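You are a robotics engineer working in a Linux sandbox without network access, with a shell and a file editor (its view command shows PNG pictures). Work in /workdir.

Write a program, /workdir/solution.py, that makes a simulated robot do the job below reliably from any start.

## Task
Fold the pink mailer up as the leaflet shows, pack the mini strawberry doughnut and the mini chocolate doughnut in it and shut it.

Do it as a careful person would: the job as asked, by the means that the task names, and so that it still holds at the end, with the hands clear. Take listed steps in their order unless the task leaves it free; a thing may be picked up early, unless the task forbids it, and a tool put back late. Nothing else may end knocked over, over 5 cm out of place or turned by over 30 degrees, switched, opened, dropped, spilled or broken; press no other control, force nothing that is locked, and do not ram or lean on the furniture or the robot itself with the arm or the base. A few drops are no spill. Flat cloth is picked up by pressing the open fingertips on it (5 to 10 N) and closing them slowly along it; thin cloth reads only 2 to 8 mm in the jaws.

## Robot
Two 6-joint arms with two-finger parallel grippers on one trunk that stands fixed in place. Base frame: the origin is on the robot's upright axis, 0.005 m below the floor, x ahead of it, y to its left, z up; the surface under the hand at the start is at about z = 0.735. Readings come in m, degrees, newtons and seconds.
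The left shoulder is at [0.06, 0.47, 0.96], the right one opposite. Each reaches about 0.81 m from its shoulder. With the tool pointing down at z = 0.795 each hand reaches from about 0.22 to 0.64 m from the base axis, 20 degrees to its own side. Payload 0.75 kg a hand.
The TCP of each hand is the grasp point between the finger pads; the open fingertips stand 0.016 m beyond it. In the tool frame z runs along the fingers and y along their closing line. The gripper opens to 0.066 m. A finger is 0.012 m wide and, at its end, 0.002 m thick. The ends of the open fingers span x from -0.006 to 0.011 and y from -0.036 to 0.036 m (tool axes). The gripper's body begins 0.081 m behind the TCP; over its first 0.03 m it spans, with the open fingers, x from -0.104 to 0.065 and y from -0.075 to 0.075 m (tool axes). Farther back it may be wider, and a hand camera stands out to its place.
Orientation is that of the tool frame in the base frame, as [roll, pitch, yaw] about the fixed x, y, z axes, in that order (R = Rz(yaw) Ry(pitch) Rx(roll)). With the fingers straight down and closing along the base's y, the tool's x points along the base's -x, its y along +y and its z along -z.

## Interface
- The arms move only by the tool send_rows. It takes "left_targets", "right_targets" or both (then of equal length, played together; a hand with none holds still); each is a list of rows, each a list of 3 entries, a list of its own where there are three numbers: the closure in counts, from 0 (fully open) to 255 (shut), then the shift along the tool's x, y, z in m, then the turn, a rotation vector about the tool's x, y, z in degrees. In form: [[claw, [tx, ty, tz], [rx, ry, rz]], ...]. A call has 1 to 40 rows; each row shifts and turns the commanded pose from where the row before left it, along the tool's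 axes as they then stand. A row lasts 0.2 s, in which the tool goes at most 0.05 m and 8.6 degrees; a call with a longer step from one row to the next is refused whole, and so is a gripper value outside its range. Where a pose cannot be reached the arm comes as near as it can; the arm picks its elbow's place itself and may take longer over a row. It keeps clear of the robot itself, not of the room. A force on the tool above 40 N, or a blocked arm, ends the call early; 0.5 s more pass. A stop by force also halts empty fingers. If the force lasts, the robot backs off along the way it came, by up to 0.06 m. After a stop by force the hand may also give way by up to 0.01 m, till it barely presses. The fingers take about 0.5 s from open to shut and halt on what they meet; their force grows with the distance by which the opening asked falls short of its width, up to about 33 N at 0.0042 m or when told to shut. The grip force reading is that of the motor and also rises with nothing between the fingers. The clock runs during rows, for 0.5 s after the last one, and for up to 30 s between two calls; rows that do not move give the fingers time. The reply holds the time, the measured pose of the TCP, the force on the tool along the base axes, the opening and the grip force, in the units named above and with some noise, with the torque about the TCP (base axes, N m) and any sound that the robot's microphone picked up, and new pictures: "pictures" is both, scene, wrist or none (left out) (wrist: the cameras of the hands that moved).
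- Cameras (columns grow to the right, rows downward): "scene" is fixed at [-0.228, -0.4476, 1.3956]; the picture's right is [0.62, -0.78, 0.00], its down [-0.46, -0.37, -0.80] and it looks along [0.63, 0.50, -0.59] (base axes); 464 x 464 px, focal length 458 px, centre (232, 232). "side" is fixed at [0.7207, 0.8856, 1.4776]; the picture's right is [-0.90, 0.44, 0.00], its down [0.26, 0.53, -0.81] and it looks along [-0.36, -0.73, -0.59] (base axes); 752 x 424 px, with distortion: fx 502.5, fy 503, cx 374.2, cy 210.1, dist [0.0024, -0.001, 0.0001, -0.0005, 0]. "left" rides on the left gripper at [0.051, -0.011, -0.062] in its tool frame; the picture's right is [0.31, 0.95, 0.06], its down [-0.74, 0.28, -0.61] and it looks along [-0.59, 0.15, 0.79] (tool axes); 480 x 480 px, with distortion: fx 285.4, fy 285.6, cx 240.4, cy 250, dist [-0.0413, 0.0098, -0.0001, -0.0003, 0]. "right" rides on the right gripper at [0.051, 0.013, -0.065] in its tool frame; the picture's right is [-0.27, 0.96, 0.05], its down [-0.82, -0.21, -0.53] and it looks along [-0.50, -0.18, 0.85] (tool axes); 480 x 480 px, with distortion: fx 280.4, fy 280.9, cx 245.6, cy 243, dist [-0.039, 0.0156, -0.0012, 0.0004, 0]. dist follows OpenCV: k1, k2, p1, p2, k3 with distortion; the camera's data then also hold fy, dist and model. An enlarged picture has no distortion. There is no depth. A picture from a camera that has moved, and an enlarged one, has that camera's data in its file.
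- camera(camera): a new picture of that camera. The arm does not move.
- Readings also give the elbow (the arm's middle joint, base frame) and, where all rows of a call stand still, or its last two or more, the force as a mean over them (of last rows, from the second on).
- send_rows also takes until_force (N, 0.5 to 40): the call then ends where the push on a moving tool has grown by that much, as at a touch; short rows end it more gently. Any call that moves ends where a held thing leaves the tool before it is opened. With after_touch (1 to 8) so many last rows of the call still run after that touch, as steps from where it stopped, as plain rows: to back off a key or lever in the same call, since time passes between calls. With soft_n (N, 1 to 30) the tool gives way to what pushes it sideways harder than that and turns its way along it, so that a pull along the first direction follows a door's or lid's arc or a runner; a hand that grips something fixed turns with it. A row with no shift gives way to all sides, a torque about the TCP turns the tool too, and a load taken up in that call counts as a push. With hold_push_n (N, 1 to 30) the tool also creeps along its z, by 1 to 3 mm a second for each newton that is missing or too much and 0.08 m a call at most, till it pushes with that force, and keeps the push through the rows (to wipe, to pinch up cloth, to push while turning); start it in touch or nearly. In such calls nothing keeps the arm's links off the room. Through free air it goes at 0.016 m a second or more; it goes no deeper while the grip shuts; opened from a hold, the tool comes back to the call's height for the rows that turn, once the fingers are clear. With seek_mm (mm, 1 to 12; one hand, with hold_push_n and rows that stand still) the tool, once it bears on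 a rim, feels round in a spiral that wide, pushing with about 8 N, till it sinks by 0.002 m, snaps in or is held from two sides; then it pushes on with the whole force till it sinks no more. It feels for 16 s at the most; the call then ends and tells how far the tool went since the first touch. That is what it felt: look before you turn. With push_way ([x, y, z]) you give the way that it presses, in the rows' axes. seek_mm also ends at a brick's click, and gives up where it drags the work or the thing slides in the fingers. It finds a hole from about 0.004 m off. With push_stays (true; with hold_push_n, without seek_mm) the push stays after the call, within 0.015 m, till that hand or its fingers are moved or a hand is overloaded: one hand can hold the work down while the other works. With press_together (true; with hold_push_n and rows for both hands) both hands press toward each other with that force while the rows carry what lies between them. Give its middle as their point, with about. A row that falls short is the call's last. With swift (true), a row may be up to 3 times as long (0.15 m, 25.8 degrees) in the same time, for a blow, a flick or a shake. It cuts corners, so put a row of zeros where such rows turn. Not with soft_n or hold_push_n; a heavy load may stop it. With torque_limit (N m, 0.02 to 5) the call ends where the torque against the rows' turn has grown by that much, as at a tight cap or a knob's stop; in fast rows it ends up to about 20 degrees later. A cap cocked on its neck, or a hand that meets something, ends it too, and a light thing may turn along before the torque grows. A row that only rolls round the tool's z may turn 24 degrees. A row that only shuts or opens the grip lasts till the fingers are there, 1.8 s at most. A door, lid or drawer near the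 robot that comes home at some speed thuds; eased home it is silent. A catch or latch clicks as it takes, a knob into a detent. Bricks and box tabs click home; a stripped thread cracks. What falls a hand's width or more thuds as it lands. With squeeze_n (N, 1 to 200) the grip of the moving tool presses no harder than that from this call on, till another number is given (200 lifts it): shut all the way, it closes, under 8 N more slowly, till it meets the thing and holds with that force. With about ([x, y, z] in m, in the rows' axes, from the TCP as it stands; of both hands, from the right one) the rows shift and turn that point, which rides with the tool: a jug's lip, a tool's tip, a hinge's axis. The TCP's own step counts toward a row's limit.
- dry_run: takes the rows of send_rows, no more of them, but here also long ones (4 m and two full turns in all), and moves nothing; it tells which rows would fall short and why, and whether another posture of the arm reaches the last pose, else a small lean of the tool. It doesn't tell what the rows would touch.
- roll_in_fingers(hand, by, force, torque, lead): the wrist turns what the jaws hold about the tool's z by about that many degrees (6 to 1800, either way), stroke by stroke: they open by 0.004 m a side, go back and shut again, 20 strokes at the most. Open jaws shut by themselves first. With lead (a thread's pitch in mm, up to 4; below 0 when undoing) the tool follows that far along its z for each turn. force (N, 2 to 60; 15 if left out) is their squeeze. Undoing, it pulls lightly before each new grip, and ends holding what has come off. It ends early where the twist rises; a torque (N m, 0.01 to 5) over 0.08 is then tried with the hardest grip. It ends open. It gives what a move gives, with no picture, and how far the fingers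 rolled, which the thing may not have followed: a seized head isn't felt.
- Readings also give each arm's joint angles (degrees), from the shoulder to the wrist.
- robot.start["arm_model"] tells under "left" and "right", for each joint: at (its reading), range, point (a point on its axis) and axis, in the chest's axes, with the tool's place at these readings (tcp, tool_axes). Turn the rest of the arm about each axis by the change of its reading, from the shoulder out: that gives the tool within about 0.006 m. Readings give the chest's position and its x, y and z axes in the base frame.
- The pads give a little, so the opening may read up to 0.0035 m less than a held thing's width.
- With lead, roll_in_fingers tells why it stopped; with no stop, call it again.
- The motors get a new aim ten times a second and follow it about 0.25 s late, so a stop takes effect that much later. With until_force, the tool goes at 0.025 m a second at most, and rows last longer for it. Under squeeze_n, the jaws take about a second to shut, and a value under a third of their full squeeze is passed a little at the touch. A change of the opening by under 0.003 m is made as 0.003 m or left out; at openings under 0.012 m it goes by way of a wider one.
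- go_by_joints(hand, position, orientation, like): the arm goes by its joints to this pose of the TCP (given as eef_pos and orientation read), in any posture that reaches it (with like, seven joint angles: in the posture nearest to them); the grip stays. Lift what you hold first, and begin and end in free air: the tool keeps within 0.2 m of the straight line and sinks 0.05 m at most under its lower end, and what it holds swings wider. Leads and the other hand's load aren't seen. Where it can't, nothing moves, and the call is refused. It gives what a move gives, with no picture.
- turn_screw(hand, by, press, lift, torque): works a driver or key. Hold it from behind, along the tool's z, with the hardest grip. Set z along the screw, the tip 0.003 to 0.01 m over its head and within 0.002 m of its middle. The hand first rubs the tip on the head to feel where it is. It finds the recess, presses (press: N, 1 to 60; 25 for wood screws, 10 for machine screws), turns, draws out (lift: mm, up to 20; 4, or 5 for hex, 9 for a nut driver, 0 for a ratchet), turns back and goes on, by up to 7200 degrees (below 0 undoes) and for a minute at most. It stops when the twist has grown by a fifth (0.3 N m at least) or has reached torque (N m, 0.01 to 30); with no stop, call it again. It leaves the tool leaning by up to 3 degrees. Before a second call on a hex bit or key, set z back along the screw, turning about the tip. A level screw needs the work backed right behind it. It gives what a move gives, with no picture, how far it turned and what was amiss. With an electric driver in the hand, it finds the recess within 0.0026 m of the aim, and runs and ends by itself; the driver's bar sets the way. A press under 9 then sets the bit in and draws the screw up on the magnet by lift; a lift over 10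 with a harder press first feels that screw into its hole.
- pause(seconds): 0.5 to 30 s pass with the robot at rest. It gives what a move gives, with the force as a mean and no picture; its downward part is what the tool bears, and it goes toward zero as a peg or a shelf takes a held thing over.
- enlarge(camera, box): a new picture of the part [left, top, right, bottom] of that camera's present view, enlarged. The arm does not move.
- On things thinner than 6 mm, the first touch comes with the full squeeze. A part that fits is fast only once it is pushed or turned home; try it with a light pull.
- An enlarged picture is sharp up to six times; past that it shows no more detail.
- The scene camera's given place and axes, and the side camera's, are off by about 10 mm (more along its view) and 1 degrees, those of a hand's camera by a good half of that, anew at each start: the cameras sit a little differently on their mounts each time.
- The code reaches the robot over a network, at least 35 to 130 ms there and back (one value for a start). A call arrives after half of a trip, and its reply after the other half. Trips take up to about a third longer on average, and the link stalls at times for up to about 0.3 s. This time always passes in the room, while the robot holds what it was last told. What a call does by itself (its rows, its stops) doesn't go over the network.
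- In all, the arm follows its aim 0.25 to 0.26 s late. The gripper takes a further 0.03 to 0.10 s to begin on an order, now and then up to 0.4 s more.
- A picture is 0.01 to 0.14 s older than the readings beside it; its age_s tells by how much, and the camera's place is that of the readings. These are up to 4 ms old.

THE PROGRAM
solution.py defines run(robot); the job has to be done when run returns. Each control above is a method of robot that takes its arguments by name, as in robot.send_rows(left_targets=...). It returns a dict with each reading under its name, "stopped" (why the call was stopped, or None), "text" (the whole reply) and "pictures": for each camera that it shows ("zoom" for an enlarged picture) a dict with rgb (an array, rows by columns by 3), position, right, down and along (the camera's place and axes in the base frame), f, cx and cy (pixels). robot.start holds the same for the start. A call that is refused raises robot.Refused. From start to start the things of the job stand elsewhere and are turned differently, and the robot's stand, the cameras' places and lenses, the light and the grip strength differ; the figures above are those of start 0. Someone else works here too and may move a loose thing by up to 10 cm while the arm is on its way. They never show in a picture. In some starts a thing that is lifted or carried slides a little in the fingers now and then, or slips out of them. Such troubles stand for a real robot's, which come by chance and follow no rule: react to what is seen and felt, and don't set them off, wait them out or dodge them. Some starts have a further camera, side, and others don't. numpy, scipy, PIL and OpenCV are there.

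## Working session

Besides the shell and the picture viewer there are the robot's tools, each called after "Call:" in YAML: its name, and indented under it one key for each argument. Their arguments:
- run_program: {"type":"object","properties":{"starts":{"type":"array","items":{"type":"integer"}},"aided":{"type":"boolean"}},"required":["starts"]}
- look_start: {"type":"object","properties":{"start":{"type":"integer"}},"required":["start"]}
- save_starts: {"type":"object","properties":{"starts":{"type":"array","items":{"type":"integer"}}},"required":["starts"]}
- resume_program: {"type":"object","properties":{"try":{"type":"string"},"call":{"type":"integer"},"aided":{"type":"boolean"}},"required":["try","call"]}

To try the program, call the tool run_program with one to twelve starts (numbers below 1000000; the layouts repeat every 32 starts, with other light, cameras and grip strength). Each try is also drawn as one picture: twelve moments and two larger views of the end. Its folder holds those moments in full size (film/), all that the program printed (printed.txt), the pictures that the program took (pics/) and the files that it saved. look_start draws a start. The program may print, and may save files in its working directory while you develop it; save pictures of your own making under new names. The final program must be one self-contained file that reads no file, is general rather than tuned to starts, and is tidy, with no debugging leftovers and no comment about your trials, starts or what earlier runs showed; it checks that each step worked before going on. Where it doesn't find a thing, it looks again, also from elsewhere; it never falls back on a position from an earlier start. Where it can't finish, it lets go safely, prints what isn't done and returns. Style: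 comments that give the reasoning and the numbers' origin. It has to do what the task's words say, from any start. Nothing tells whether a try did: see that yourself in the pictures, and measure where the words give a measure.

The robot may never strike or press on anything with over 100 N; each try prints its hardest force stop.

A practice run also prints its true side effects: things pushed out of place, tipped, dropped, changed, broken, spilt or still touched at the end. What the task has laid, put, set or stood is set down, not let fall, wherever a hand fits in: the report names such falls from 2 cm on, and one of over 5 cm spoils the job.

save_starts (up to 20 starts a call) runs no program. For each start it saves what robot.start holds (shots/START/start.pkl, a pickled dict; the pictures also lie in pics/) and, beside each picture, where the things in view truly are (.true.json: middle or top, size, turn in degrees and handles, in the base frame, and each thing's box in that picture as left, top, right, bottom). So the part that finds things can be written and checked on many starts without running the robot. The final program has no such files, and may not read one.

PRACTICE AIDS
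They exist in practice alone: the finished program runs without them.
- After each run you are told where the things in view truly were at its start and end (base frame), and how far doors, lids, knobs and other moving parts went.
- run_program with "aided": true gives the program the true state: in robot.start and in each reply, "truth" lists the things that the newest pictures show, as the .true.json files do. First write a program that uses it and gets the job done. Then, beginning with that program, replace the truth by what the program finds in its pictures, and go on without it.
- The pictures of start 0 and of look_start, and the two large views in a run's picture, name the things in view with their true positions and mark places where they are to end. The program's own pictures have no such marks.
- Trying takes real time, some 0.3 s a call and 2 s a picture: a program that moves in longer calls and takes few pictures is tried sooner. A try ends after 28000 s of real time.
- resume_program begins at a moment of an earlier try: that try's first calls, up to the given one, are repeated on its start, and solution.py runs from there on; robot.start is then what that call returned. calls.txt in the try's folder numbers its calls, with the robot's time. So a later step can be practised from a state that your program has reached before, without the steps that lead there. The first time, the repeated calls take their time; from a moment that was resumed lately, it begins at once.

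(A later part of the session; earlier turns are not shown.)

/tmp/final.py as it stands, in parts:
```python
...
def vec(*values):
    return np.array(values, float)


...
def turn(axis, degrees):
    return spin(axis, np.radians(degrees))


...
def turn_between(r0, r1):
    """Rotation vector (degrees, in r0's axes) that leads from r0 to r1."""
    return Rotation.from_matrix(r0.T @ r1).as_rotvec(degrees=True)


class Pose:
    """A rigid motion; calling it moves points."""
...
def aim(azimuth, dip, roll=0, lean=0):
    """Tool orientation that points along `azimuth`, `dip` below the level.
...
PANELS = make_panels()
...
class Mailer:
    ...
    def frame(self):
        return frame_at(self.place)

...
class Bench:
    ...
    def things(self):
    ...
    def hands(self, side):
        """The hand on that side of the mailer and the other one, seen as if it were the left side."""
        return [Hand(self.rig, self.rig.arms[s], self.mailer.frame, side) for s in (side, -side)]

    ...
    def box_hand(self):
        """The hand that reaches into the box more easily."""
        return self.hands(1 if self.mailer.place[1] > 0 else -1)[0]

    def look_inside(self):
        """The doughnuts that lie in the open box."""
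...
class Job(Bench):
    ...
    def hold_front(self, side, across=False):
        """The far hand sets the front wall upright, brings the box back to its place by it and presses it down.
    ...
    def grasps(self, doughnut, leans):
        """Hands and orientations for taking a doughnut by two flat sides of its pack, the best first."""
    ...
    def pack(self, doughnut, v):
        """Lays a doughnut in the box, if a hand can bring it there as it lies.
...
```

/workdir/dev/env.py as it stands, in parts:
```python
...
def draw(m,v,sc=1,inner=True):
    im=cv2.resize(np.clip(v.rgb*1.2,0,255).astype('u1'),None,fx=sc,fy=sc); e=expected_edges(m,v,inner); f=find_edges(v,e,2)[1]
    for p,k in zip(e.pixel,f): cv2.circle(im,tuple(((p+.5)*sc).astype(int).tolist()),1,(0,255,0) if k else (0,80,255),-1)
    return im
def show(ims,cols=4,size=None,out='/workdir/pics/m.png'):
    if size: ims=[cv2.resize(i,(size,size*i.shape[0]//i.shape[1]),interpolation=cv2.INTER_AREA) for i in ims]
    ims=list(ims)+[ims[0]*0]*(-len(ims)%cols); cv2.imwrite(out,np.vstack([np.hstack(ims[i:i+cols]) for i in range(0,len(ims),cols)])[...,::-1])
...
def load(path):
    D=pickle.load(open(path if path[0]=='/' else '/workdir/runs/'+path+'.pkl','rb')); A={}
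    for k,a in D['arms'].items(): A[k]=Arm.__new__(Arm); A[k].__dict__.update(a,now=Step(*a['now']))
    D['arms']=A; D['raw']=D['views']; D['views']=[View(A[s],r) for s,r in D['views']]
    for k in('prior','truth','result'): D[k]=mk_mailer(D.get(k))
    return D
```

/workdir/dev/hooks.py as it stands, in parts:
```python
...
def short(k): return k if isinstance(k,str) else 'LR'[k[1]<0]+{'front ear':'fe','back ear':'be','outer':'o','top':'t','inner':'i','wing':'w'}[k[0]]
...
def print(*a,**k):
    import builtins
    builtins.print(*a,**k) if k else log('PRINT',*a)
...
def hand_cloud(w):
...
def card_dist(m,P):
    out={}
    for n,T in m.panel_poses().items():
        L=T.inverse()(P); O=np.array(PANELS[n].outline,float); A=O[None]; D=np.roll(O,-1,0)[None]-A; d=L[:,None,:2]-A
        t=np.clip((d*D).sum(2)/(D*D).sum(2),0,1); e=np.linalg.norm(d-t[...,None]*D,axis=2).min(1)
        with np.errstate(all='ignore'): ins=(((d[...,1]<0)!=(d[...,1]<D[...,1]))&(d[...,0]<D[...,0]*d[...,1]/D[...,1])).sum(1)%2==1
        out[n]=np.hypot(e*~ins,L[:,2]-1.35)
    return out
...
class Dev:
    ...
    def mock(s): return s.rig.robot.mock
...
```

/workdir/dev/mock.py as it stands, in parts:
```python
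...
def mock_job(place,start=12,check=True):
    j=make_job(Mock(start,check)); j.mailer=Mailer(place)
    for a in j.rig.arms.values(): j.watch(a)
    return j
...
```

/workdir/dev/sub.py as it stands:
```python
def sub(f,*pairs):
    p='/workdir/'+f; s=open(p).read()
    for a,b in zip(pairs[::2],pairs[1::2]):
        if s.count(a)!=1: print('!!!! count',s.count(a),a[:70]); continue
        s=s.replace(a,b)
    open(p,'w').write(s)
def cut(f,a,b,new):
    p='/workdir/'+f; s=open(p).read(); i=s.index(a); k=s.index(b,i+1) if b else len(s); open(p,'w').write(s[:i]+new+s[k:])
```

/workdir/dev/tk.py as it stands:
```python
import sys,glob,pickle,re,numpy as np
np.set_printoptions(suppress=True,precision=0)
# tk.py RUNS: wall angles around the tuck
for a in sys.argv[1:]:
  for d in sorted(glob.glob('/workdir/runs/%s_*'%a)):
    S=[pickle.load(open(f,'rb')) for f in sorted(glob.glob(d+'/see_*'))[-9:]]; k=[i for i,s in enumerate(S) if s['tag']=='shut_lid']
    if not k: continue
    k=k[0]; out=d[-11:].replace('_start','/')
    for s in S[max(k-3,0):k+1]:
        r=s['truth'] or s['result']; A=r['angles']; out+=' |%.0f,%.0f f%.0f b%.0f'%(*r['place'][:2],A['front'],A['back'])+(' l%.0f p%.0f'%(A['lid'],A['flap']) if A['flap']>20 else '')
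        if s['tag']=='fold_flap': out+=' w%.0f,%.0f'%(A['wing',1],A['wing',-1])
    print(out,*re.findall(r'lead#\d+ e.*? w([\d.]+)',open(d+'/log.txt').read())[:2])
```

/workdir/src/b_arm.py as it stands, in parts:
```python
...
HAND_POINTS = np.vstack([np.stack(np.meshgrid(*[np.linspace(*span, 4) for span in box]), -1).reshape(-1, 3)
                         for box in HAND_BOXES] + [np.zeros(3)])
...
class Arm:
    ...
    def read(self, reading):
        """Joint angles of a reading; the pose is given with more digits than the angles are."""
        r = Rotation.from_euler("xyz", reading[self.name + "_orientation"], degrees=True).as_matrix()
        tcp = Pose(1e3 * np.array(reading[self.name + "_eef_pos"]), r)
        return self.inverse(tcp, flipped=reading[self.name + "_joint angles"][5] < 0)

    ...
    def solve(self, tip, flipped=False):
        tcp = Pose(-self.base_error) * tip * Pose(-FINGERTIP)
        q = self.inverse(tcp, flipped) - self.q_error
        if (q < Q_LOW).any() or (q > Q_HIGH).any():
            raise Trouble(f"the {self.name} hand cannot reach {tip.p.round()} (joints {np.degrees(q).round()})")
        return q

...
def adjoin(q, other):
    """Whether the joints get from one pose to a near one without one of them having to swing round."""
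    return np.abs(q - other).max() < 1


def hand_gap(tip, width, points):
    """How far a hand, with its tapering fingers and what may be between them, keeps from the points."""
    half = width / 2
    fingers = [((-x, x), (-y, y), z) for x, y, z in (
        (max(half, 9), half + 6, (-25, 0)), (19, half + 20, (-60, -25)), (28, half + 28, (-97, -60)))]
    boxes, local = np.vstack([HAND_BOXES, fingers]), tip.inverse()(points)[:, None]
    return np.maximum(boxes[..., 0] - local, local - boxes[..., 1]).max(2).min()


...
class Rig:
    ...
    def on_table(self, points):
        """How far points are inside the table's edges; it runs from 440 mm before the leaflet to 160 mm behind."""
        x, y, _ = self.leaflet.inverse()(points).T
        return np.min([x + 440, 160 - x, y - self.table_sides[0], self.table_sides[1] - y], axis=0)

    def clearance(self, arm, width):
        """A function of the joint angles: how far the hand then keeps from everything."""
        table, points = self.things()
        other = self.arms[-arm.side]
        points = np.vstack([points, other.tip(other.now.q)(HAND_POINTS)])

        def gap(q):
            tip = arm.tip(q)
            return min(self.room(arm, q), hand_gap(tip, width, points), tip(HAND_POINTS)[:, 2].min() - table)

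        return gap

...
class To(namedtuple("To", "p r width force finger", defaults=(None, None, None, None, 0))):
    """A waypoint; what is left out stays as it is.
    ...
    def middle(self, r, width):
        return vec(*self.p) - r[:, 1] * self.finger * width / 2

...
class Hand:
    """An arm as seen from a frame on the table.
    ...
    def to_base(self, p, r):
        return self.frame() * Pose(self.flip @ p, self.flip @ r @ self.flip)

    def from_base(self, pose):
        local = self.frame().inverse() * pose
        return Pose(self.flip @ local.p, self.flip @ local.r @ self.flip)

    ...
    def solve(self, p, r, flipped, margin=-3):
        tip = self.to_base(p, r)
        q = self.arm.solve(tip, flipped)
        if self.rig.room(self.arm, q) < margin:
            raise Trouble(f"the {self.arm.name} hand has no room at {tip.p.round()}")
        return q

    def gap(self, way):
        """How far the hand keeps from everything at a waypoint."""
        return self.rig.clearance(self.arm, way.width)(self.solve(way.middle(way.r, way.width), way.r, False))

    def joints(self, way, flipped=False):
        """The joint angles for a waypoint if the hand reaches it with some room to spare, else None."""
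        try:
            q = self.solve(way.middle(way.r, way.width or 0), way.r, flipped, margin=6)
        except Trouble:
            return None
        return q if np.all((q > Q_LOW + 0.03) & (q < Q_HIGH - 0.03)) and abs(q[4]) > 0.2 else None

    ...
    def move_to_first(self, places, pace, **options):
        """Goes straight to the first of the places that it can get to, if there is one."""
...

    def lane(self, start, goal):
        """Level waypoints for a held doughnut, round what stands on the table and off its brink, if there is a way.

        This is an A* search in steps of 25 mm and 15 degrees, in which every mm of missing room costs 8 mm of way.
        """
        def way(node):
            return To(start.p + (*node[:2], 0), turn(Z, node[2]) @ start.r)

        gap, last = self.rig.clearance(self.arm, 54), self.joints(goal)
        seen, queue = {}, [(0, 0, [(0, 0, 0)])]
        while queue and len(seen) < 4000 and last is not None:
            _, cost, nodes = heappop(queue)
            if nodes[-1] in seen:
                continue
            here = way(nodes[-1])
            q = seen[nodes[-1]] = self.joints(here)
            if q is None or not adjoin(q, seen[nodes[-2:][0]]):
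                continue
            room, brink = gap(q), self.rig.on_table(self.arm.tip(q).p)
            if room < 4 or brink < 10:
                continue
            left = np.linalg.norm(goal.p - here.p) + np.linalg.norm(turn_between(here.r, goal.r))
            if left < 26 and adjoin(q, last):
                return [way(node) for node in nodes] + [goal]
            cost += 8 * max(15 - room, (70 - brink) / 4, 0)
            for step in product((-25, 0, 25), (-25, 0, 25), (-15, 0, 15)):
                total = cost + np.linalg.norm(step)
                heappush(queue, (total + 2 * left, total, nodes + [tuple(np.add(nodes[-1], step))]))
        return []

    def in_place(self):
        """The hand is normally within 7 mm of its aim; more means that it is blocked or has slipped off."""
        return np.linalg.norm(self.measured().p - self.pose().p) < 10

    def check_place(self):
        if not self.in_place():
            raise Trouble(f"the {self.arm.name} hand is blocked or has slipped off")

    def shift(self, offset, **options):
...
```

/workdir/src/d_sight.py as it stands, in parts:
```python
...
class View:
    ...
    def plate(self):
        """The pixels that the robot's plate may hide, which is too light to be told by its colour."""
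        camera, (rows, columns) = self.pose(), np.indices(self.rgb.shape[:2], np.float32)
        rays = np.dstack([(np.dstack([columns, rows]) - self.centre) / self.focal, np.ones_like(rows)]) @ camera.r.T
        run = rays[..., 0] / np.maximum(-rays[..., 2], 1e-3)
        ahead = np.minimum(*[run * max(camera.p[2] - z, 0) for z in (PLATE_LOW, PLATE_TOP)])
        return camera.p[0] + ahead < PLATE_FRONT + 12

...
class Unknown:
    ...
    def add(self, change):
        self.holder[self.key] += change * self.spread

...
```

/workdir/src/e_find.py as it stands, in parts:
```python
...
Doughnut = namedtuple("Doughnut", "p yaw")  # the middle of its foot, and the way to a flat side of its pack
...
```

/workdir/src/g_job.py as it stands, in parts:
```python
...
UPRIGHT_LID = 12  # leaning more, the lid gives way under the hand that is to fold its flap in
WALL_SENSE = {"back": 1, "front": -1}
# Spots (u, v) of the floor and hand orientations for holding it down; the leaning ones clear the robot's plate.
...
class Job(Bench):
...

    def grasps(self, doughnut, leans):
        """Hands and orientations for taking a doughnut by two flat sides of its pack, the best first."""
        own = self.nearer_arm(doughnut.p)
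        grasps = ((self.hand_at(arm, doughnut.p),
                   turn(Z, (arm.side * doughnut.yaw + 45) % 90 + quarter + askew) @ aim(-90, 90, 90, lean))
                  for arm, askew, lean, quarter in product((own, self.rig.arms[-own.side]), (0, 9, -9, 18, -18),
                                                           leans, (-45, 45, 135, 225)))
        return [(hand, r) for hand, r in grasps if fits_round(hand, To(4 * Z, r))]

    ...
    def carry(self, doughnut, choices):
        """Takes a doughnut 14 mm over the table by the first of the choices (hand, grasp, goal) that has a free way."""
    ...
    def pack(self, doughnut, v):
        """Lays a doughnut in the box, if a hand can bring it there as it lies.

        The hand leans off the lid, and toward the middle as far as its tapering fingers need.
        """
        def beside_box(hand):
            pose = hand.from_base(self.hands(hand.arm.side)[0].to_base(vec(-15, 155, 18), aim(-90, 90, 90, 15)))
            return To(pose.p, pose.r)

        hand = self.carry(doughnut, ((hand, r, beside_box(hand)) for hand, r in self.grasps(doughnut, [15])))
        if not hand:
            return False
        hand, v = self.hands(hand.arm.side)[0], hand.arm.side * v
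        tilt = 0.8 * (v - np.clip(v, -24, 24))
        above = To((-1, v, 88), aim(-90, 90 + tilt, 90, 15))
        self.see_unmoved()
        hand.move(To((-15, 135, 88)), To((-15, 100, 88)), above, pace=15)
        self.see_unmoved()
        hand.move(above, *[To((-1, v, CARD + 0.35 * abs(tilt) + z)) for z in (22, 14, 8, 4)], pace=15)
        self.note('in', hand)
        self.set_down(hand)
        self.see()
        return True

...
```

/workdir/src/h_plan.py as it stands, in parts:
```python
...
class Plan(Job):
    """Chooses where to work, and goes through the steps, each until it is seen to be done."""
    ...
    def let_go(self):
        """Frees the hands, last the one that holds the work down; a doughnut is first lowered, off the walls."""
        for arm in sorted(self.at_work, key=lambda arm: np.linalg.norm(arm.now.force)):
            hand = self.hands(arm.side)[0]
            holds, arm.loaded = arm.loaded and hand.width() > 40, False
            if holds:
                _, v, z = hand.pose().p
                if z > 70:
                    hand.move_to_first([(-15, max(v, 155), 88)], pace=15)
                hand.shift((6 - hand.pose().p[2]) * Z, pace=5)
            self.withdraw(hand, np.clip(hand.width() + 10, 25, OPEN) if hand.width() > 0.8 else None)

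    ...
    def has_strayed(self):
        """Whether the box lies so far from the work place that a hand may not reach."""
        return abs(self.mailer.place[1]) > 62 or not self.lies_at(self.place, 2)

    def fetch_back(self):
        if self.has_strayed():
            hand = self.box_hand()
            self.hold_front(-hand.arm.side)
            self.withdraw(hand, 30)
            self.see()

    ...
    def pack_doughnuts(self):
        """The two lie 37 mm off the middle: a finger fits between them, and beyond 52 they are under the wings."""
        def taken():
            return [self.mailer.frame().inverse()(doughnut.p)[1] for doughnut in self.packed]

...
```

View /workdir/pics/m.png

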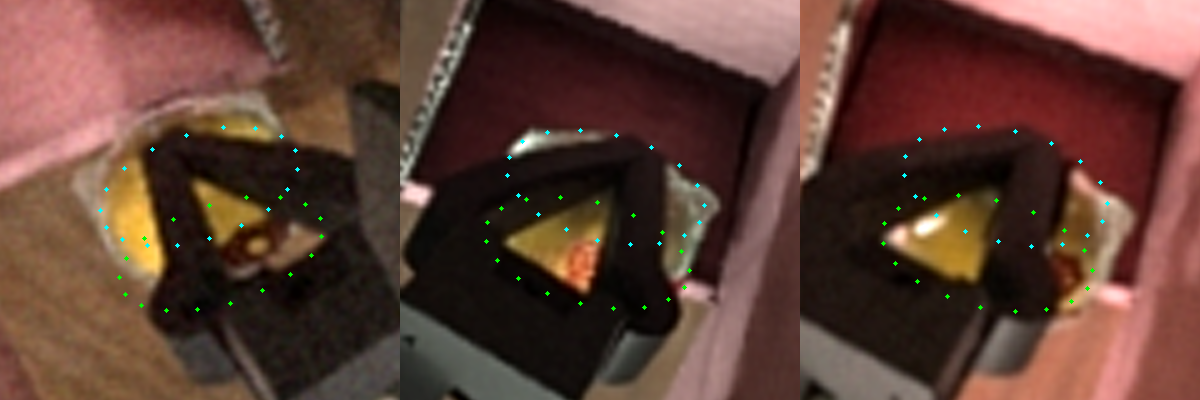

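```bash
cd /workdir && cat dev/mock.py | cut -c1-240; cat > dev/ln.py <<'E'
exec(open('/workdir/dev/env.py').read())
exec(open('/workdir/dev/hooks.py').read().split('class Proxy')[0]); import builtins; print=builtins.print
class R: pass
def job(run,see,under):
    D=load('%s/see_%04d'%(run,see)); U=load(sorted(f for f in glob.glob('/workdir/runs/%s/under_*'%run) if int(f[-8:-4])>see)[0]); r=R(); r.start=U['raw'][0][1]
    j=Plan(r); j.rig.arms=U['arms']; j.mailer=D['result']; j.rig.leaflet=Pose(**D['leaflet']); j.rig.table_sides=pickle.load(open('/workdir/runs/%s/box.pkl'%run,'rb'))[0]['table_sides']; return j,U
if __name__=='__main__':
  for run,see,yaw in(('074_start98',506,90),('074_start110',int(sys.argv[1]),105)):
    j,U=job(run,see,0); d=Doughnut(U['near'],yaw); print(run,d,j.mailer.place)
    for hand,r in j.grasps(d,[15])[:8]:
        pose = hand.from_base(j.hands(hand.arm.side)[0].to_base(vec(-15, 155, 18), aim(-90, 90, 90, 15)))
        lane=hand.lane(To(18*Z,r),To(pose.p,pose.r))
        if lane: break
    for w in lane:
        T=hand.to_base(w.p,w.r); P,N=hand_cloud(50); cd=card_dist(j.mailer,T(P)); n=min(cd,key=lambda n:cd[n].min())
        print(T.p.round(),'cam dir',T.r[:,0].round(2),'z',T.r[:,2].round(2),'gap %.0f'%hand.gap(w._replace(width=54)),short(n),'%.0f'%cd[n].min(),N[cd[n].argmin()])
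E
dev/lg 074 110 | grep -E '^pack#' | head -4; OMP_NUM_THREADS=1 python3 dev/ln.py $(dev/lg 074 110 | grep -E '^pack#' | sed -n 3p | sed 's/pack#\([0-9]*\).*/\1/')
```

```text
exec(open('/workdir/dev/env.py').read()); exec(compile(open('/workdir/dev/hooks.py').read(),'hooks','exec')); _out.append(sys.stdout)
class Mock:
    Refused=RuntimeError
    def __init__(s,start=12,check=True): s.start=pickle.load(open(f'/workdir/shots/{start}/start.pkl','rb')); s.check=check; s.rows=0
    def send_rows(s,**kw):
        for k in('left_targets','right_targets'):
            for r in kw.get(k,[]):
                s.rows+=1
                if np.linalg.norm(r[1])>.05 or np.linalg.norm(r[2])>8.6: raise RuntimeError('long row %s'%r)
        return s.start
    def go_by_joints(s,**kw): return s.start
def where(e): return '<'.join('%s:%d'%(f.name,f.lineno) for f in traceback.extract_tb(e.__traceback__)[:0:-1] if 'g_job' in f.filename or 'f_bench' in f.filename or 'h_' in f.filename)+' '+str(e)
def mock_job(place,start=12,check=True):
    j=make_job(Mock(start,check)); j.mailer=Mailer(place)
    for a in j.rig.arms.values(): j.watch(a)
    return j
def steps(j,s):
    A=j.mailer.angles; F=j.mailer.frame
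    return [lambda:j.fold_wall('front',s,137),lambda:j.fold_wall('back',s,137),lambda:A.update(back=68),
      *[lambda w=w,k=k:j.fold_ear(w,k,156) for k in(s,-s) for w in('back','front')],lambda:j.roll_side(-s),lambda:j.roll_side(s),lambda:(j.let_go(),j.square_up(s,10),j.seat_tabs(s)),
      lambda:j.pack(Doughnut(F()((120,280,0)),20),38),lambda:j.pack(Doughnut(F()((120,-280,0)),40),-28),lambda:j.fold_lid_edges(),lambda:j.close()]
def try_steps(j,S):
    bad=[]
    for f in S:
        try: f()
        except (Trouble,RuntimeError) as e:
            bad.append(where(e)); j.at_work.clear(); r=j.rig.robot.send_rows; j.rig.robot.send_rows=lambda **k:j.rig.robot.start; o=_out[0]; _out[0]=open('/dev/null','w')
            for a in j.rig.arms.values(): j.watch(a)
            j.rig.robot.send_rows=r; _out[0]=o
    return bad
Hand.measured=Hand.pose; Hand.width=lambda s:max(s.arm.now.width,50 if sys._getframe(1).f_code.co_name!='travel' else 0)
pack#678 0.82 (357.7 -34.1 0.3) Lo=88
pack#680 0.75 (357.3 -33.6 0.5) 
pack#688 0.90 (354.4 -31.9 0.5) front=90 flap=0 Lo=83
pack#708 0.82 (335.5 -43.6 11.9) Ro=88
074_start98 Doughnut(p=array([596. , 219. , 728.5]), yaw=90) [369.7  43.  728.5   1.1]
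[596. 219. 747.] cam dir [1.  0.  0.3] z [ 0.3 -0.  -1. ] gap 18 Lw 31 brk
[571. 194. 747.] cam dir [ 0.9 -0.2  0.3] z [ 0.2 -0.1 -1. ] gap 18 Lw 21 brk
[546. 194. 747.] cam dir [ 0.9 -0.2  0.3] z [ 0.2 -0.1 -1. ] gap 14 Lw 14 brk
[521. 219. 747.] cam dir [ 0.9 -0.2  0.3] z [ 0.2 -0.1 -1. ] gap 18 Lw 29 rail
[496. 219. 747.] cam dir [1.  0.  0.3] z [ 0.3 -0.  -1. ] gap 9 Lw 10 body
[471. 244. 747.] cam dir [0.9 0.2 0.3] z [ 0.2  0.1 -1. ] gap 4 Lw 4 body
[446. 269. 747.] cam dir [1.  0.  0.3] z [ 0.3 -0.  -1. ] gap 6 Lw 6 rail
[421. 244. 747.] cam dir [ 0.9 -0.2  0.3] z [ 0.2 -0.1 -1. ] gap 6 Lw 4 fing94
[396. 244. 747.] cam dir [ 0.9 -0.2  0.3] z [ 0.2 -0.1 -1. ] gap 18 Lw 27 cam
[396. 244. 747.] cam dir [1.  0.  0.3] z [ 0.3 -0.  -1. ] gap 13 Lw 14 fing94
[371. 244. 747.] cam dir [1.  0.  0.3] z [ 0.3 -0.  -1. ] gap 18 Lw 34 cam
[346. 219. 747.] cam dir [1.  0.  0.3] z [ 0.3 -0.  -1. ] gap 17 Lw 30 cam
[352. 198. 747.] cam dir [1.  0.  0.3] z [ 0.3  0.  -1. ] gap 3 Lo 10 fing64
074_start110 Doughnut(p=array([586. , 150. , 730.1]), yaw=105) [354.4 -31.9 730.1   0.5]
[586. 150. 748.] cam dir [0.9 0.2 0.3] z [ 0.2  0.1 -1. ] gap 18 Lw 39 brk
[586. 125. 748.] cam dir [1.  0.  0.3] z [ 0.3 -0.  -1. ] gap 18 Lw 34 brk
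[561. 125. 748.] cam dir [ 0.9 -0.2  0.3] z [ 0.2 -0.1 -1. ] gap 18 Lw 28 brk
[536. 125. 748.] cam dir [ 0.9 -0.2  0.3] z [ 0.2 -0.1 -1. ] gap 18 Lw 22 brk
[511. 125. 748.] cam dir [ 0.9 -0.2  0.3] z [ 0.2 -0.1 -1. ] gap 15 Lw 15 brk
[486. 150. 748.] cam dir [1.  0.  0.3] z [ 0.3 -0.  -1. ] gap 12 Lw 13 brk
[461. 175. 748.] cam dir [0.9 0.2 0.3] z [ 0.2  0.1 -1. ] gap 9 Lw 11 body
[436. 200. 748.] cam dir [1.  0.  0.3] z [ 0.3 -0.  -1. ] gap 12 Lw 12 rail
[411. 175. 748.] cam dir [ 0.9 -0.2  0.3] z [ 0.2 -0.1 -1. ] gap 7 Lw 9 rail
[386. 175. 748.] cam dir [ 0.9 -0.2  0.3] z [ 0.2 -0.1 -1. ] gap 18 Lw 25 fing94
[361. 175. 748.] cam dir [ 0.9 -0.2  0.3] z [ 0.2 -0.1 -1. ] gap 18 Lw 31 cam
[361. 175. 748.] cam dir [1.  0.  0.3] z [ 0.3 -0.  -1. ] gap 18 Lw 35 fing94
[361. 150. 748.] cam dir [1.  0.  0.3] z [ 0.3 -0.  -1. ] gap 15 Lw 15 cam
[336. 150. 748.] cam dir [1.  0.  0.3] z [ 0.3 -0.  -1. ] gap 16 Lw 28 cam
[336. 125. 748.] cam dir [ 0.9 -0.2  0.3] z [ 0.2 -0.1 -1. ] gap 5 Lo 9 fing52
[338. 123. 748.] cam dir [1.  0.  0.3] z [ 0.3  0.  -1. ] gap -1 Lo 5 fing64
```

```bash
cd /workdir; diff -rq src keep/src074; grep -l "slipped" runs/0[67]*/log.txt; cat dev/p32; cat > dev/ln2.py <<'E'
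exec(open('/workdir/dev/ln.py').read().split("if __name__")[0])
def dense(j,hand,lane):
    P,N=hand_cloud(50); best=(99,)
    for a,b in zip(lane,lane[1:]):
        for t in np.linspace(0,1,5)[1:]:
            T=hand.to_base(a.p+t*(b.p-a.p),a.r@Rotation.from_rotvec(t*turn_between(a.r,b.r),degrees=True).as_matrix())
            g=hand_gap(T,54,j.things()[1])
            if g<best[0]: best=(round(g),T.p[:2].round())
    return best
if __name__=='__main__':
  for run,see,yaw in(('074_start98',506,90),('074_start110',688,105)):
    j,U=job(run,see,0); d=Doughnut(U['near'],yaw); L=[]
    class Stop(Exception): pass
    ol=Hand.lane
    def spy(h,a,b):
        r=ol(h,a,b)
        if r: L.append((h,r)); raise Stop
        return r
    Hand.lane=spy; t=time.time()
    try: j.pack(d,37)
    except Stop: print(run,len(L[0][1]),dense(j,*L[0]),round(time.time()-t,1))
    Hand.lane=ol
E
OMP_NUM_THREADS=1 python3 dev/ln2.py
```

```text
runs/065_start25/log.txt
runs/067_start0/log.txt
runs/067_start14/log.txt
runs/067_start26/log.txt
runs/067_start28/log.txt
runs/067_start29/log.txt
runs/068_start4/log.txt
runs/070_start40/log.txt
runs/070_start56/log.txt
#!/bin/bash
cd /workdir; export OMP_NUM_THREADS=1; python3 dev/plan32.py $(seq 0 15) > /tmp/p1 2>&1 & python3 dev/plan32.py $(seq 16 31) > /tmp/p2 2>&1; wait; cat /tmp/p1 /tmp/p2 | grep -E '!|[A-Z]|^ ' | sed 's/slide\[[^]]*\]/s/g; s/place //; s/side //' | cut -c1-200
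074_start98 13 (-5, array([458., 256.])) 0.5
074_start110 16 (-1, array([449., 187.])) 0.4
```

```bash
cd /workdir && grep -B3 -A4 "slipped" runs/070_start40/log.txt runs/070_start56/log.txt | cut -d- -f2- | cut -c1-110 | head -24; python3 - <<'E'
exec(open('dev/sub.py').read())
sub('src/b_arm.py',
'''def hand_gap(tip, width, points):
    """How far a hand, with its tapering fingers and what may be between them, keeps from the points."""
    half = width / 2
    fingers = [((-x, x), (-y, y), z) for x, y, z in (
        (max(half, 9), half + 6, (-25, 0)), (19, half + 20, (-60, -25)), (28, half + 28, (-97, -60)))]
''','''def hand_gap(tip, width, points, empty=False):
    """How far a hand, with its tapering fingers and what may be between them, keeps from the points."""
    half = width / 2
    fingers = [((-x, x), (-y, y), z) for x, y, z in (
        (9 if empty else max(half, 9), half + 6, (-25, 0)), (19, half + 20, (-60, -25)), (28, half + 28, (-97, -60)))]
''',
'''    def clearance(self, arm, width):
        """A function of the joint angles: how far the hand then keeps from everything."""
        table, points = self.things()
        other = self.arms[-arm.side]
        points = np.vstack([points, other.tip(other.now.q)(HAND_POINTS)])

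        def gap(q):
            tip = arm.tip(q)
            return min(self.room(arm, q), hand_gap(tip, width, points), tip(HAND_POINTS)[:, 2].min() - table)
''','''    def obstacles(self, arm):
        """The table's height, and points on the things and on the other hand."""
        table, points = self.things()
        other = self.arms[-arm.side]
        return table, np.vstack([points, other.tip(other.now.q)(HAND_POINTS)])

    def clearance(self, arm, width, empty=False):
        """A function of the joint angles: how far the hand then keeps from everything."""
        table, points = self.obstacles(arm)

        def gap(q):
            tip = arm.tip(q)
            return min(self.room(arm, q), hand_gap(tip, width, points, empty), tip(HAND_POINTS)[:, 2].min() - table)
''',
'''        """How far the hand keeps from everything at a waypoint."""
        return self.rig.clearance(self.arm, way.width)(self.solve(way.middle(way.r, way.width), way.r, False))
''','''        """How far the empty hand keeps from everything at a waypoint."""
        return self.rig.clearance(self.arm, way.width, True)(self.solve(way.middle(way.r, way.width), way.r, False))
''')
cut('src/b_arm.py','    def lane(','    def in_place','''    def lane(self, start, goal):
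        """Level waypoints for a held doughnut, round what stands on the table and off its brink, if there is a way.

        This is an A* search in steps of 25 mm and 15 degrees, which are checked half way too. It keeps
        12 mm of room unless it starts with less, and every mm that is missing from 35 costs 5 mm of way.
        """
        def way(node):
            return To(start.p + (*node[:2], 0), turn(Z, node[2]) @ start.r)

        def gap(node):
            return hand_gap(self.to_base(*way(node)[:2]), 54, points)

        (_, points), last = self.rig.obstacles(self.arm), self.joints(goal)
        seen, queue = {}, [(0, 0, gap((0, 0, 0)), [(0, 0, 0)])]
        while queue and len(seen) < 4000 and last is not None:
            _, cost, room_before, nodes = heappop(queue)
            node, before = nodes[-1], nodes[-2:][0]
            if node in seen:
                continue
            here, room = way(node), min(gap(node), gap(np.add(node, before) / 2))
            if room < min(12, room_before - 1):
                continue
            q = seen[node] = self.joints(here)
            if q is None or not adjoin(q, seen[before]):
                continue
            brink = self.rig.on_table(self.arm.tip(q).p)
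            if brink < 10:
                continue
            left = np.linalg.norm(goal.p - here.p) + np.linalg.norm(turn_between(here.r, goal.r))
            if left < 26 and adjoin(q, last):
                return [way(node) for node in nodes] + [goal]
            cost += max(5 * (35 - room), 8 * (15 - self.rig.room(self.arm, q)), 2 * (70 - brink), 0)
            for step in product((-25, 0, 25), (-25, 0, 25), (-15, 0, 15)):
                total = cost + np.linalg.norm(step)
                heappush(queue, (total + 2 * left, total, room, nodes + [tuple(np.add(node, step))]))
        return []

''')
sub('src/g_job.py',
'''WALL_SENSE = {''','''# A doughnut is brought this far from the box's middle, and lifted so high that it passes the
# side wall even when it has slid down to the fingertips, 22 mm lower than it is taken.
BESIDE_BOX, OVER_WALL = 190, 108
WALL_SENSE = {''',
'''    def grasps(self, doughnut, leans):''','''    def grasps(self, doughnut, leans, dip=90):''',
'''@ aim(-90, 90, 90, lean))
''','''@ aim(-90, dip, 90, lean))
''',
'''vec(-15, 155, 18), aim(-90, 90, 90, 15)))
            return To(pose.p, pose.r)''','''vec(-15, BESIDE_BOX, 18), leaning))
            return To(pose.p, pose.r)''',
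'''        hand = self.carry(doughnut, ((hand, r, beside_box''','''        leaning = aim(-90, 90, 90, 15)
        hand = self.carry(doughnut, ((hand, r, beside_box''',
'''To((-1, v, 88), aim(-90, 90 + tilt''','''To((-1, v, OVER_WALL), aim(-90, 90 + tilt''',
'''To((-15, 135, 88)), To((-15, 100, 88)), above''','''To((-15, 140, OVER_WALL)), To((-15, 100, OVER_WALL)), above''')
sub('src/g_job.py','''    def grasps(self, doughnut, leans, dip=90):''','''    def grasps(self, doughnut, leans):''','''@ aim(-90, dip, 90, lean))
''','''@ aim(-90, 90, 90, lean))
''')
sub('src/h_plan.py','''[(-15, max(v, 155), 88)]''','''[(-15, max(v, BESIDE_BOX), OVER_WALL)]''')
E
OMP_NUM_THREADS=1 python3 dev/ln2.py; cat dev/plan32.py | cut -c1-220
```

```text
nut [497. 257.] [497. 256.  96.]
under [0. 0.]
 picked#546 e[ 3. -3. -0.] w0.0
runs/070_start40/log.txt:PRINT Trying again: a doughnut has been missed or has slipped
achieve#553 0.78 (353.6 36.1 1.7) front=93 Lfe=99 Lt=48 Li=122 Rt=95 Ri=62
inside [  1. -35.] true
nut [450. 312.] [437. 305.  93.]
nut [437. 305.] [437. 304.  96.]
-
nut [ 436. -320.] [ 436. -320.   84.]
under [1. 0.]
 picked#490 e[ 1. -2. -0.] w0.0
runs/070_start56/log.txt:PRINT Trying again: a doughnut has been missed or has slipped
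achieve#497 0.83 (360.2 41.2 -1.0) front=88 Lfe=91 Lt=54 Li=119 Rfe=86 Rbe=81 Rt=103 Ri=85
inside true
nut [ 518. -332.] [ 522. -336.   87.]
nut [490. 248.] [494. 240.  87.]
074_start98 11 (10, array([490., 269.])) 1.1
074_start110 12 (13, array([417., 200.])) 0.9
exec(open('/workdir/dev/mock.py').read())
import builtins,os
def log(*a):
    t=' '.join(map(str,a)).replace('PRINT Trying again:','!')[:48]
    if t not in ev: ev.append(t)
D=pickle.load(open('/workdir/dev/lay2.pkl','rb')); R={0:-508,1:-394,2:-372,3:-404,5:-400,9:-444,10:-356,14:-412,16:-432,22:-460,26:-492,28:-400,29:-396}
for s in ([int(a) for a in sys.argv[1:]] or range(32)):
    place,L,nuts,top=D[s]; j=mock_job(place,s,check=False); j.rig.leaflet=Pose(**L); j.rig.table_sides=(R.get(s,-400),R.get(s,-400)+800); ev=[]
    j.find_and_calibrate=lambda st:None; j.find_doughnuts=lambda n,o=None:[Doughnut(x[0],x[1]+float(os.environ.get('DY',0))) for x in nuts]
    j.look_again=lambda i:j.doughnuts.pop(i)
    pa=j.put_aside; j.put_aside=lambda d,sp:(pa(d,sp),ev.append('%s>%s'%(d.p[:2].round(),j.doughnuts[-1].p[:2].round())))
    sl=j.slide_to; j.slide_to=lambda p:(ev.append('slide%s'%(p-j.mailer.place)[[0,1,3]].round()),sl(p))
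    j.get_bearings(); j.sightings=15; j.find_doughnuts=lambda *a:(_ for _ in()).throw(RuntimeError('lost')); pl=j.rig.play
    def play(paths,**k):
        for a,p in paths.items():
            if a.loaded and (m:=min(j.rig.on_table(a.tip(x.q).p) for x in p))<35: ev.append('BRINK%.0f'%m)
            if a.loaded and sys._getframe(1).f_code.co_name=='travel' and (m:=max(a.tip(x.q).p[2]-j.place[2] for x in p))>30: ev.append('HIGH%.0f'%m)
            if sys._getframe(1).f_code.co_name=='travel':
                g=j.rig.clearance(a,50 if a.loaded else p[-1].width); G=[g(x.q) for x in p]
                if min(G)<4: ev.append('GAP%.0f:%s'%(min(G),sys._getframe(2+(sys._getframe(2).f_code.co_name in('approach','watch'))).f_code.co_name))
        pl(paths,**k)
    j.rig.play=play
    bad=try_steps(j,[j.set_out,j.raise_walls,j.fold_ears,j.roll_sides,j.finish_box,j.pack_doughnuts,j.fold_lid_edges,j.close])
    builtins.print(s,re.sub(r'table.*flat \S+','',' '.join(ev)).replace('. ',' ').replace('.]',']').replace('  ',' ').replace('[ ','['),*['\n    '+b[-150:] for b in bad[:1]])
```

```bash
cd /workdir && cat > dev/pk.py <<'E'
exec(open('/workdir/dev/mock.py').read())
import builtins
# packing of one doughnut from anywhere round the box
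def log(*a): ev.append(' '.join(map(str,a)))
BOX=dict(front=90,back=90,**{}); 
def boxed(place,work):
    j=mock_job(vec(*place[:2],730,place[2]),12,check=False); j.rig.leaflet=Pose((630,0,730)); j.rig.table_sides=(-400,400); j.place=vec(*work,730,0); j.side=1
    j.mailer.angles.update({k:90 for k in PANELS if k in('front','back') or (not isinstance(k,str) and k[0]!='wing')}); return j
def trial(place,work,uv,yaw):
    global ev; ev=[]
    j=boxed(place,work); W=[Doughnut(j.mailer.frame()((*uv,0)),yaw)]; inside=[-37*np.sign(uv[1])]; moves=[]
    j.look_inside=lambda:[Doughnut(j.mailer.frame()((0,v,0)),0) for v in inside]; j.packed=j.look_inside(); j.doughnuts=list(W)
    j.find_doughnuts=lambda n,o=None:list(W); j.look_again=lambda i:j.doughnuts.pop(i)
    pa=j.put_aside; pk=j.pack
    def put(d,sp):
        try: pa(d,sp)
        except Trouble as e: raise RuntimeError(str(e))
        W[:]=j.doughnuts[-1:]; moves.append(1)
    def pack(d,v):
        r=pk(d,v)
        if r: inside.append(v); W.clear()
        return r
    j.put_aside=put; j.pack=pack
    try: j.pack_doughnuts()
    except (Trouble,RuntimeError) as e: return 'X',str(e),ev
    return str(len(moves)) if not ev else '!',None,ev
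if __name__=='__main__':
    y=float(sys.argv[1]); yaw=float(sys.argv[2]); U=(-120,-80,-40,0,40,80,120,170,220); out=['y %d yaw %d u '%(y,yaw)+str(U)]; E=set()
    for v in (330,260,200,160,135,121,80,20):
        row=''
        for u in U:
            if abs(u)<75 and v<118: row+=' '; continue
            r=trial((362,y,0),(360,y),(u,v),yaw); row+=r[0]; E|=set(e[14:60] for e in r[2])
        out.append('%4d %s'%(v,row))
    builtins.print('\n'.join(out),list(E)[:6])
E
export OMP_NUM_THREADS=1; timeout 560 python3 dev/pk.py 30 90 > /tmp/a.txt 2>&1 & timeout 560 python3 dev/pk.py -45 115 > /tmp/b.txt 2>&1; wait; tail -12 /tmp/a.txt; tail -12 /tmp/b.txt
```

```text
y 30 yaw 90 u (-120, -80, -40, 0, 40, 80, 120, 170, 220)
 330 000000000
 260 000000000
 200 000000000
 160 000011000
 135 0001X1000
 121 000XX1000
  80 01   X100
  20 01   X101 []
y -45 yaw 115 u (-120, -80, -40, 0, 40, 80, 120, 170, 220)
 330 000000000
 260 000000000
 200 000000000
 160 000011000
 135 0001X1001
 121 000XX1001
  80 01   XX01
  20 01   XX1X []
```

```bash
cd /workdir && cat > dev/fb.py <<'E'
exec(open('/workdir/dev/pk.py').read().split("if __name__")[0])
ev=[]
Y_=(-110,-50,0,50,110)
for x in (280,315,350,400,450):
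    row=''
    for yaw in (0,10,20,30,45):
        for y in Y_:
            c=''
            for s in ((1,-1) if len(sys.argv)<2 else (1,)):
                j=boxed((x,y,yaw),(360,15))
                try:
                    if len(sys.argv)>1: j.fetch_back()
                    else: j.hold_front(-s)
                    c+='LR'[s<0]
                except Trouble as e: pass
            row+={'':'.','LR':'B'}.get(c,c)
        row+='  '
    builtins.print(x,row)
E
OMP_NUM_THREADS=1 timeout 560 python3 dev/fb.py
```

```text
280 BBBBB  BBBBB  RRRRR  RRRRR  RRRRR  
315 BBBBB  BBBBB  RBBBB  RRRRR  RRRRR  
350 BBBBB  BBBBB  BBBBB  RRRRR  RRRRR  
400 BBBBB  BBBBB  BBBBB  BRBBB  RRRR.  
450 BBBBB  BBBBB  BBBBB  BBBBL  RR...  
```

```bash
cd /workdir && python3 - <<'E'
exec(open('dev/sub.py').read())
sub('src/h_plan.py','''    def fetch_back(self):
        if self.has_strayed():
            hand = self.box_hand()
''','''    def fetch_back(self):
        """Drags the box by its front wall; if it lies askew, by the end that is farther from the robot's plate."""
        if self.has_strayed():
            yaw = self.mailer.place[3]
            hand = self.box_hand() if abs(yaw) < 12 else self.hands(-1 if yaw > 0 else 1)[0]
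''','''                    hand.move_to_first([(-15, max(v, BESIDE_BOX), OVER_WALL)], pace=15)
''','''                    strayed = arm.side * (self.place[1] - self.mailer.place[1])
                    hand.move_to_first([(-15, max(v, BESIDE_BOX, BESIDE_BOX + strayed), OVER_WALL)], pace=15)
''')
E
grep -c "mailer has moved" runs/0[67]*/log.txt | grep -v ':0'; OMP_NUM_THREADS=1 python3 dev/fb.py 1; time dev/p32
```

```text
runs/070_start38/log.txt:1
runs/074_start110/log.txt:1
runs/074_start97/log.txt:1
runs/074_start98/log.txt:1
280 LLLLL  LLLLL  LLLLL  LLLLL  LLLLL  
315 LLLLL  LLLLL  LLLLL  LLLLL  LLLLL  
350 LLLLL  LLLLL  LLLLL  LLLLL  LLLLL  
400 LLLLL  LLLLL  LLLLL  LLLLL  LLLL.  
450 LLLLL  LLLLL  LLLLL  LLLL.  LL...  
3 [354 -45] -1 [396 -195]>[580 -220] s [330 315]>[330 390] BRINK13
5 [360 -45] -1 s [501 -188]>[580 -180] BRINK12 BRINK16
14 [360 -45] 1 [479 36]>[580 100] s BRINK17
18 [360 -30] -1 [414 118]>[500 160] s [387 -396]>[440 -400] BRINK15
22 [360  0] 1 [418 84]>[580 160] s [313 -335]>[310 -430] BRINK23
28 [366 -45] -1 [507 100]>[510 140] [533 -326]>[550 -340] s BRINK25 BRINK27
29 [360 -30] -1 s [602 64]>[430 180] BRINK16
30 [360 -30] 1 [488 95]>[580 150] s BRINK20
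real	3m2.098s
user	5m59.970s
sys	0m0.177s
```

```bash
cd /workdir && OMP_NUM_THREADS=1 python3 dev/tk.py 074 2>&1 | cut -c1-200 | tail -14; for r in runs/074_*; do echo -n "$(basename $r|cut -c10-): "; grep -E '^[a-z_]+#[0-9]+ 0\.[0-6]' $r/log.txt | awk '{printf "%s %s; ",$1,$2}'; done; echo; dev/go None | tail -3; mkdir -p keep/src075; cp src/* keep/src075/
```

```text
74/100 |369,13 f90 b89 l-1 p69 |368,13 f89 b88 l0 p68 |368,14 f90 b88 l1 p69 |369,12 f89 b89 l0 p69 33.6 30.9
74/101 |367,-46 f89 b90 l-2 p71 |368,-45 f89 b89 l-0 p69 |369,-47 f89 b89 l0 p71 |369,-47 f89 b89 l1 p70 34.8 31.8
74/102 |363,14 f90 b90 l-1 p72 |364,14 f90 b89 l-0 p71 |364,14 f91 b89 l-1 p72 |365,13 f92 b89 l-1 p72 34.3 31.7
74/103 |365,1 f90 b90 l-1 p71 |368,3 f88 b88 l1 p70 |370,2 f89 b89 l-0 p70 |370,4 f90 b88 l1 p70 31.2 30.4
74/107 |361,-31 f90 b90 l-1 p71 |360,-31 f90 b89 l-0 p70 |363,-32 f92 b89 l1 p71 |363,-33 f92 b89 l1 p70 34.6 31.5
74/110 |355,-28 f90 b90 l-3 p72 |355,-27 f90 b88 l1 p70 |356,-27 f88 b88 l1 p71 |356,-27 f89 b88 l2 p71 33.7 31.5
74/116 |362,-17 f90 b91 l-3 p72 |361,-18 f90 b89 l-0 p71 |362,-16 f89 b89 l1 p71 |362,-16 f89 b88 l1 p71 32.5 30.5
74/118 |365,-45 f91 b89 l1 p73 |368,-48 f91 b88 l1 p72 |369,-47 f91 b88 l1 p72 |368,-47 f91 b88 l1 p72 33.8 31.0
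74/125 |357,-29 f90 b90 l-1 p71 |356,-29 f90 b89 l-0 p70 |359,-28 f92 b88 l1 p70 |358,-30 f92 b88 l1 p70 35.6 33.1
74/127 |356,17 f90 b89 l-1 p71 |355,17 f88 b88 l1 p71 |358,17 f88 b88 l1 p71 |357,16 f88 b88 l2 p71 32.2 30.3
100: 101: 102: 103: pack#519 0.58; 107: 110: 116: pack#498 0.64; 118: pack#659 0.66; 125: 127: 97: 98: 
```

```bash
cd /workdir && OMP_NUM_THREADS=1 python3 - <<'E'
exec(open('dev/env.py').read())
ims=[]
for p in ('074_start103/see_0519','074_start116/see_0498'):
    D=load(p); ims.append(draw(D['result'],D['views'][-1],2,False)[:680,160:840])
show(ims,2,560)
E
```

```text
(no output)
```

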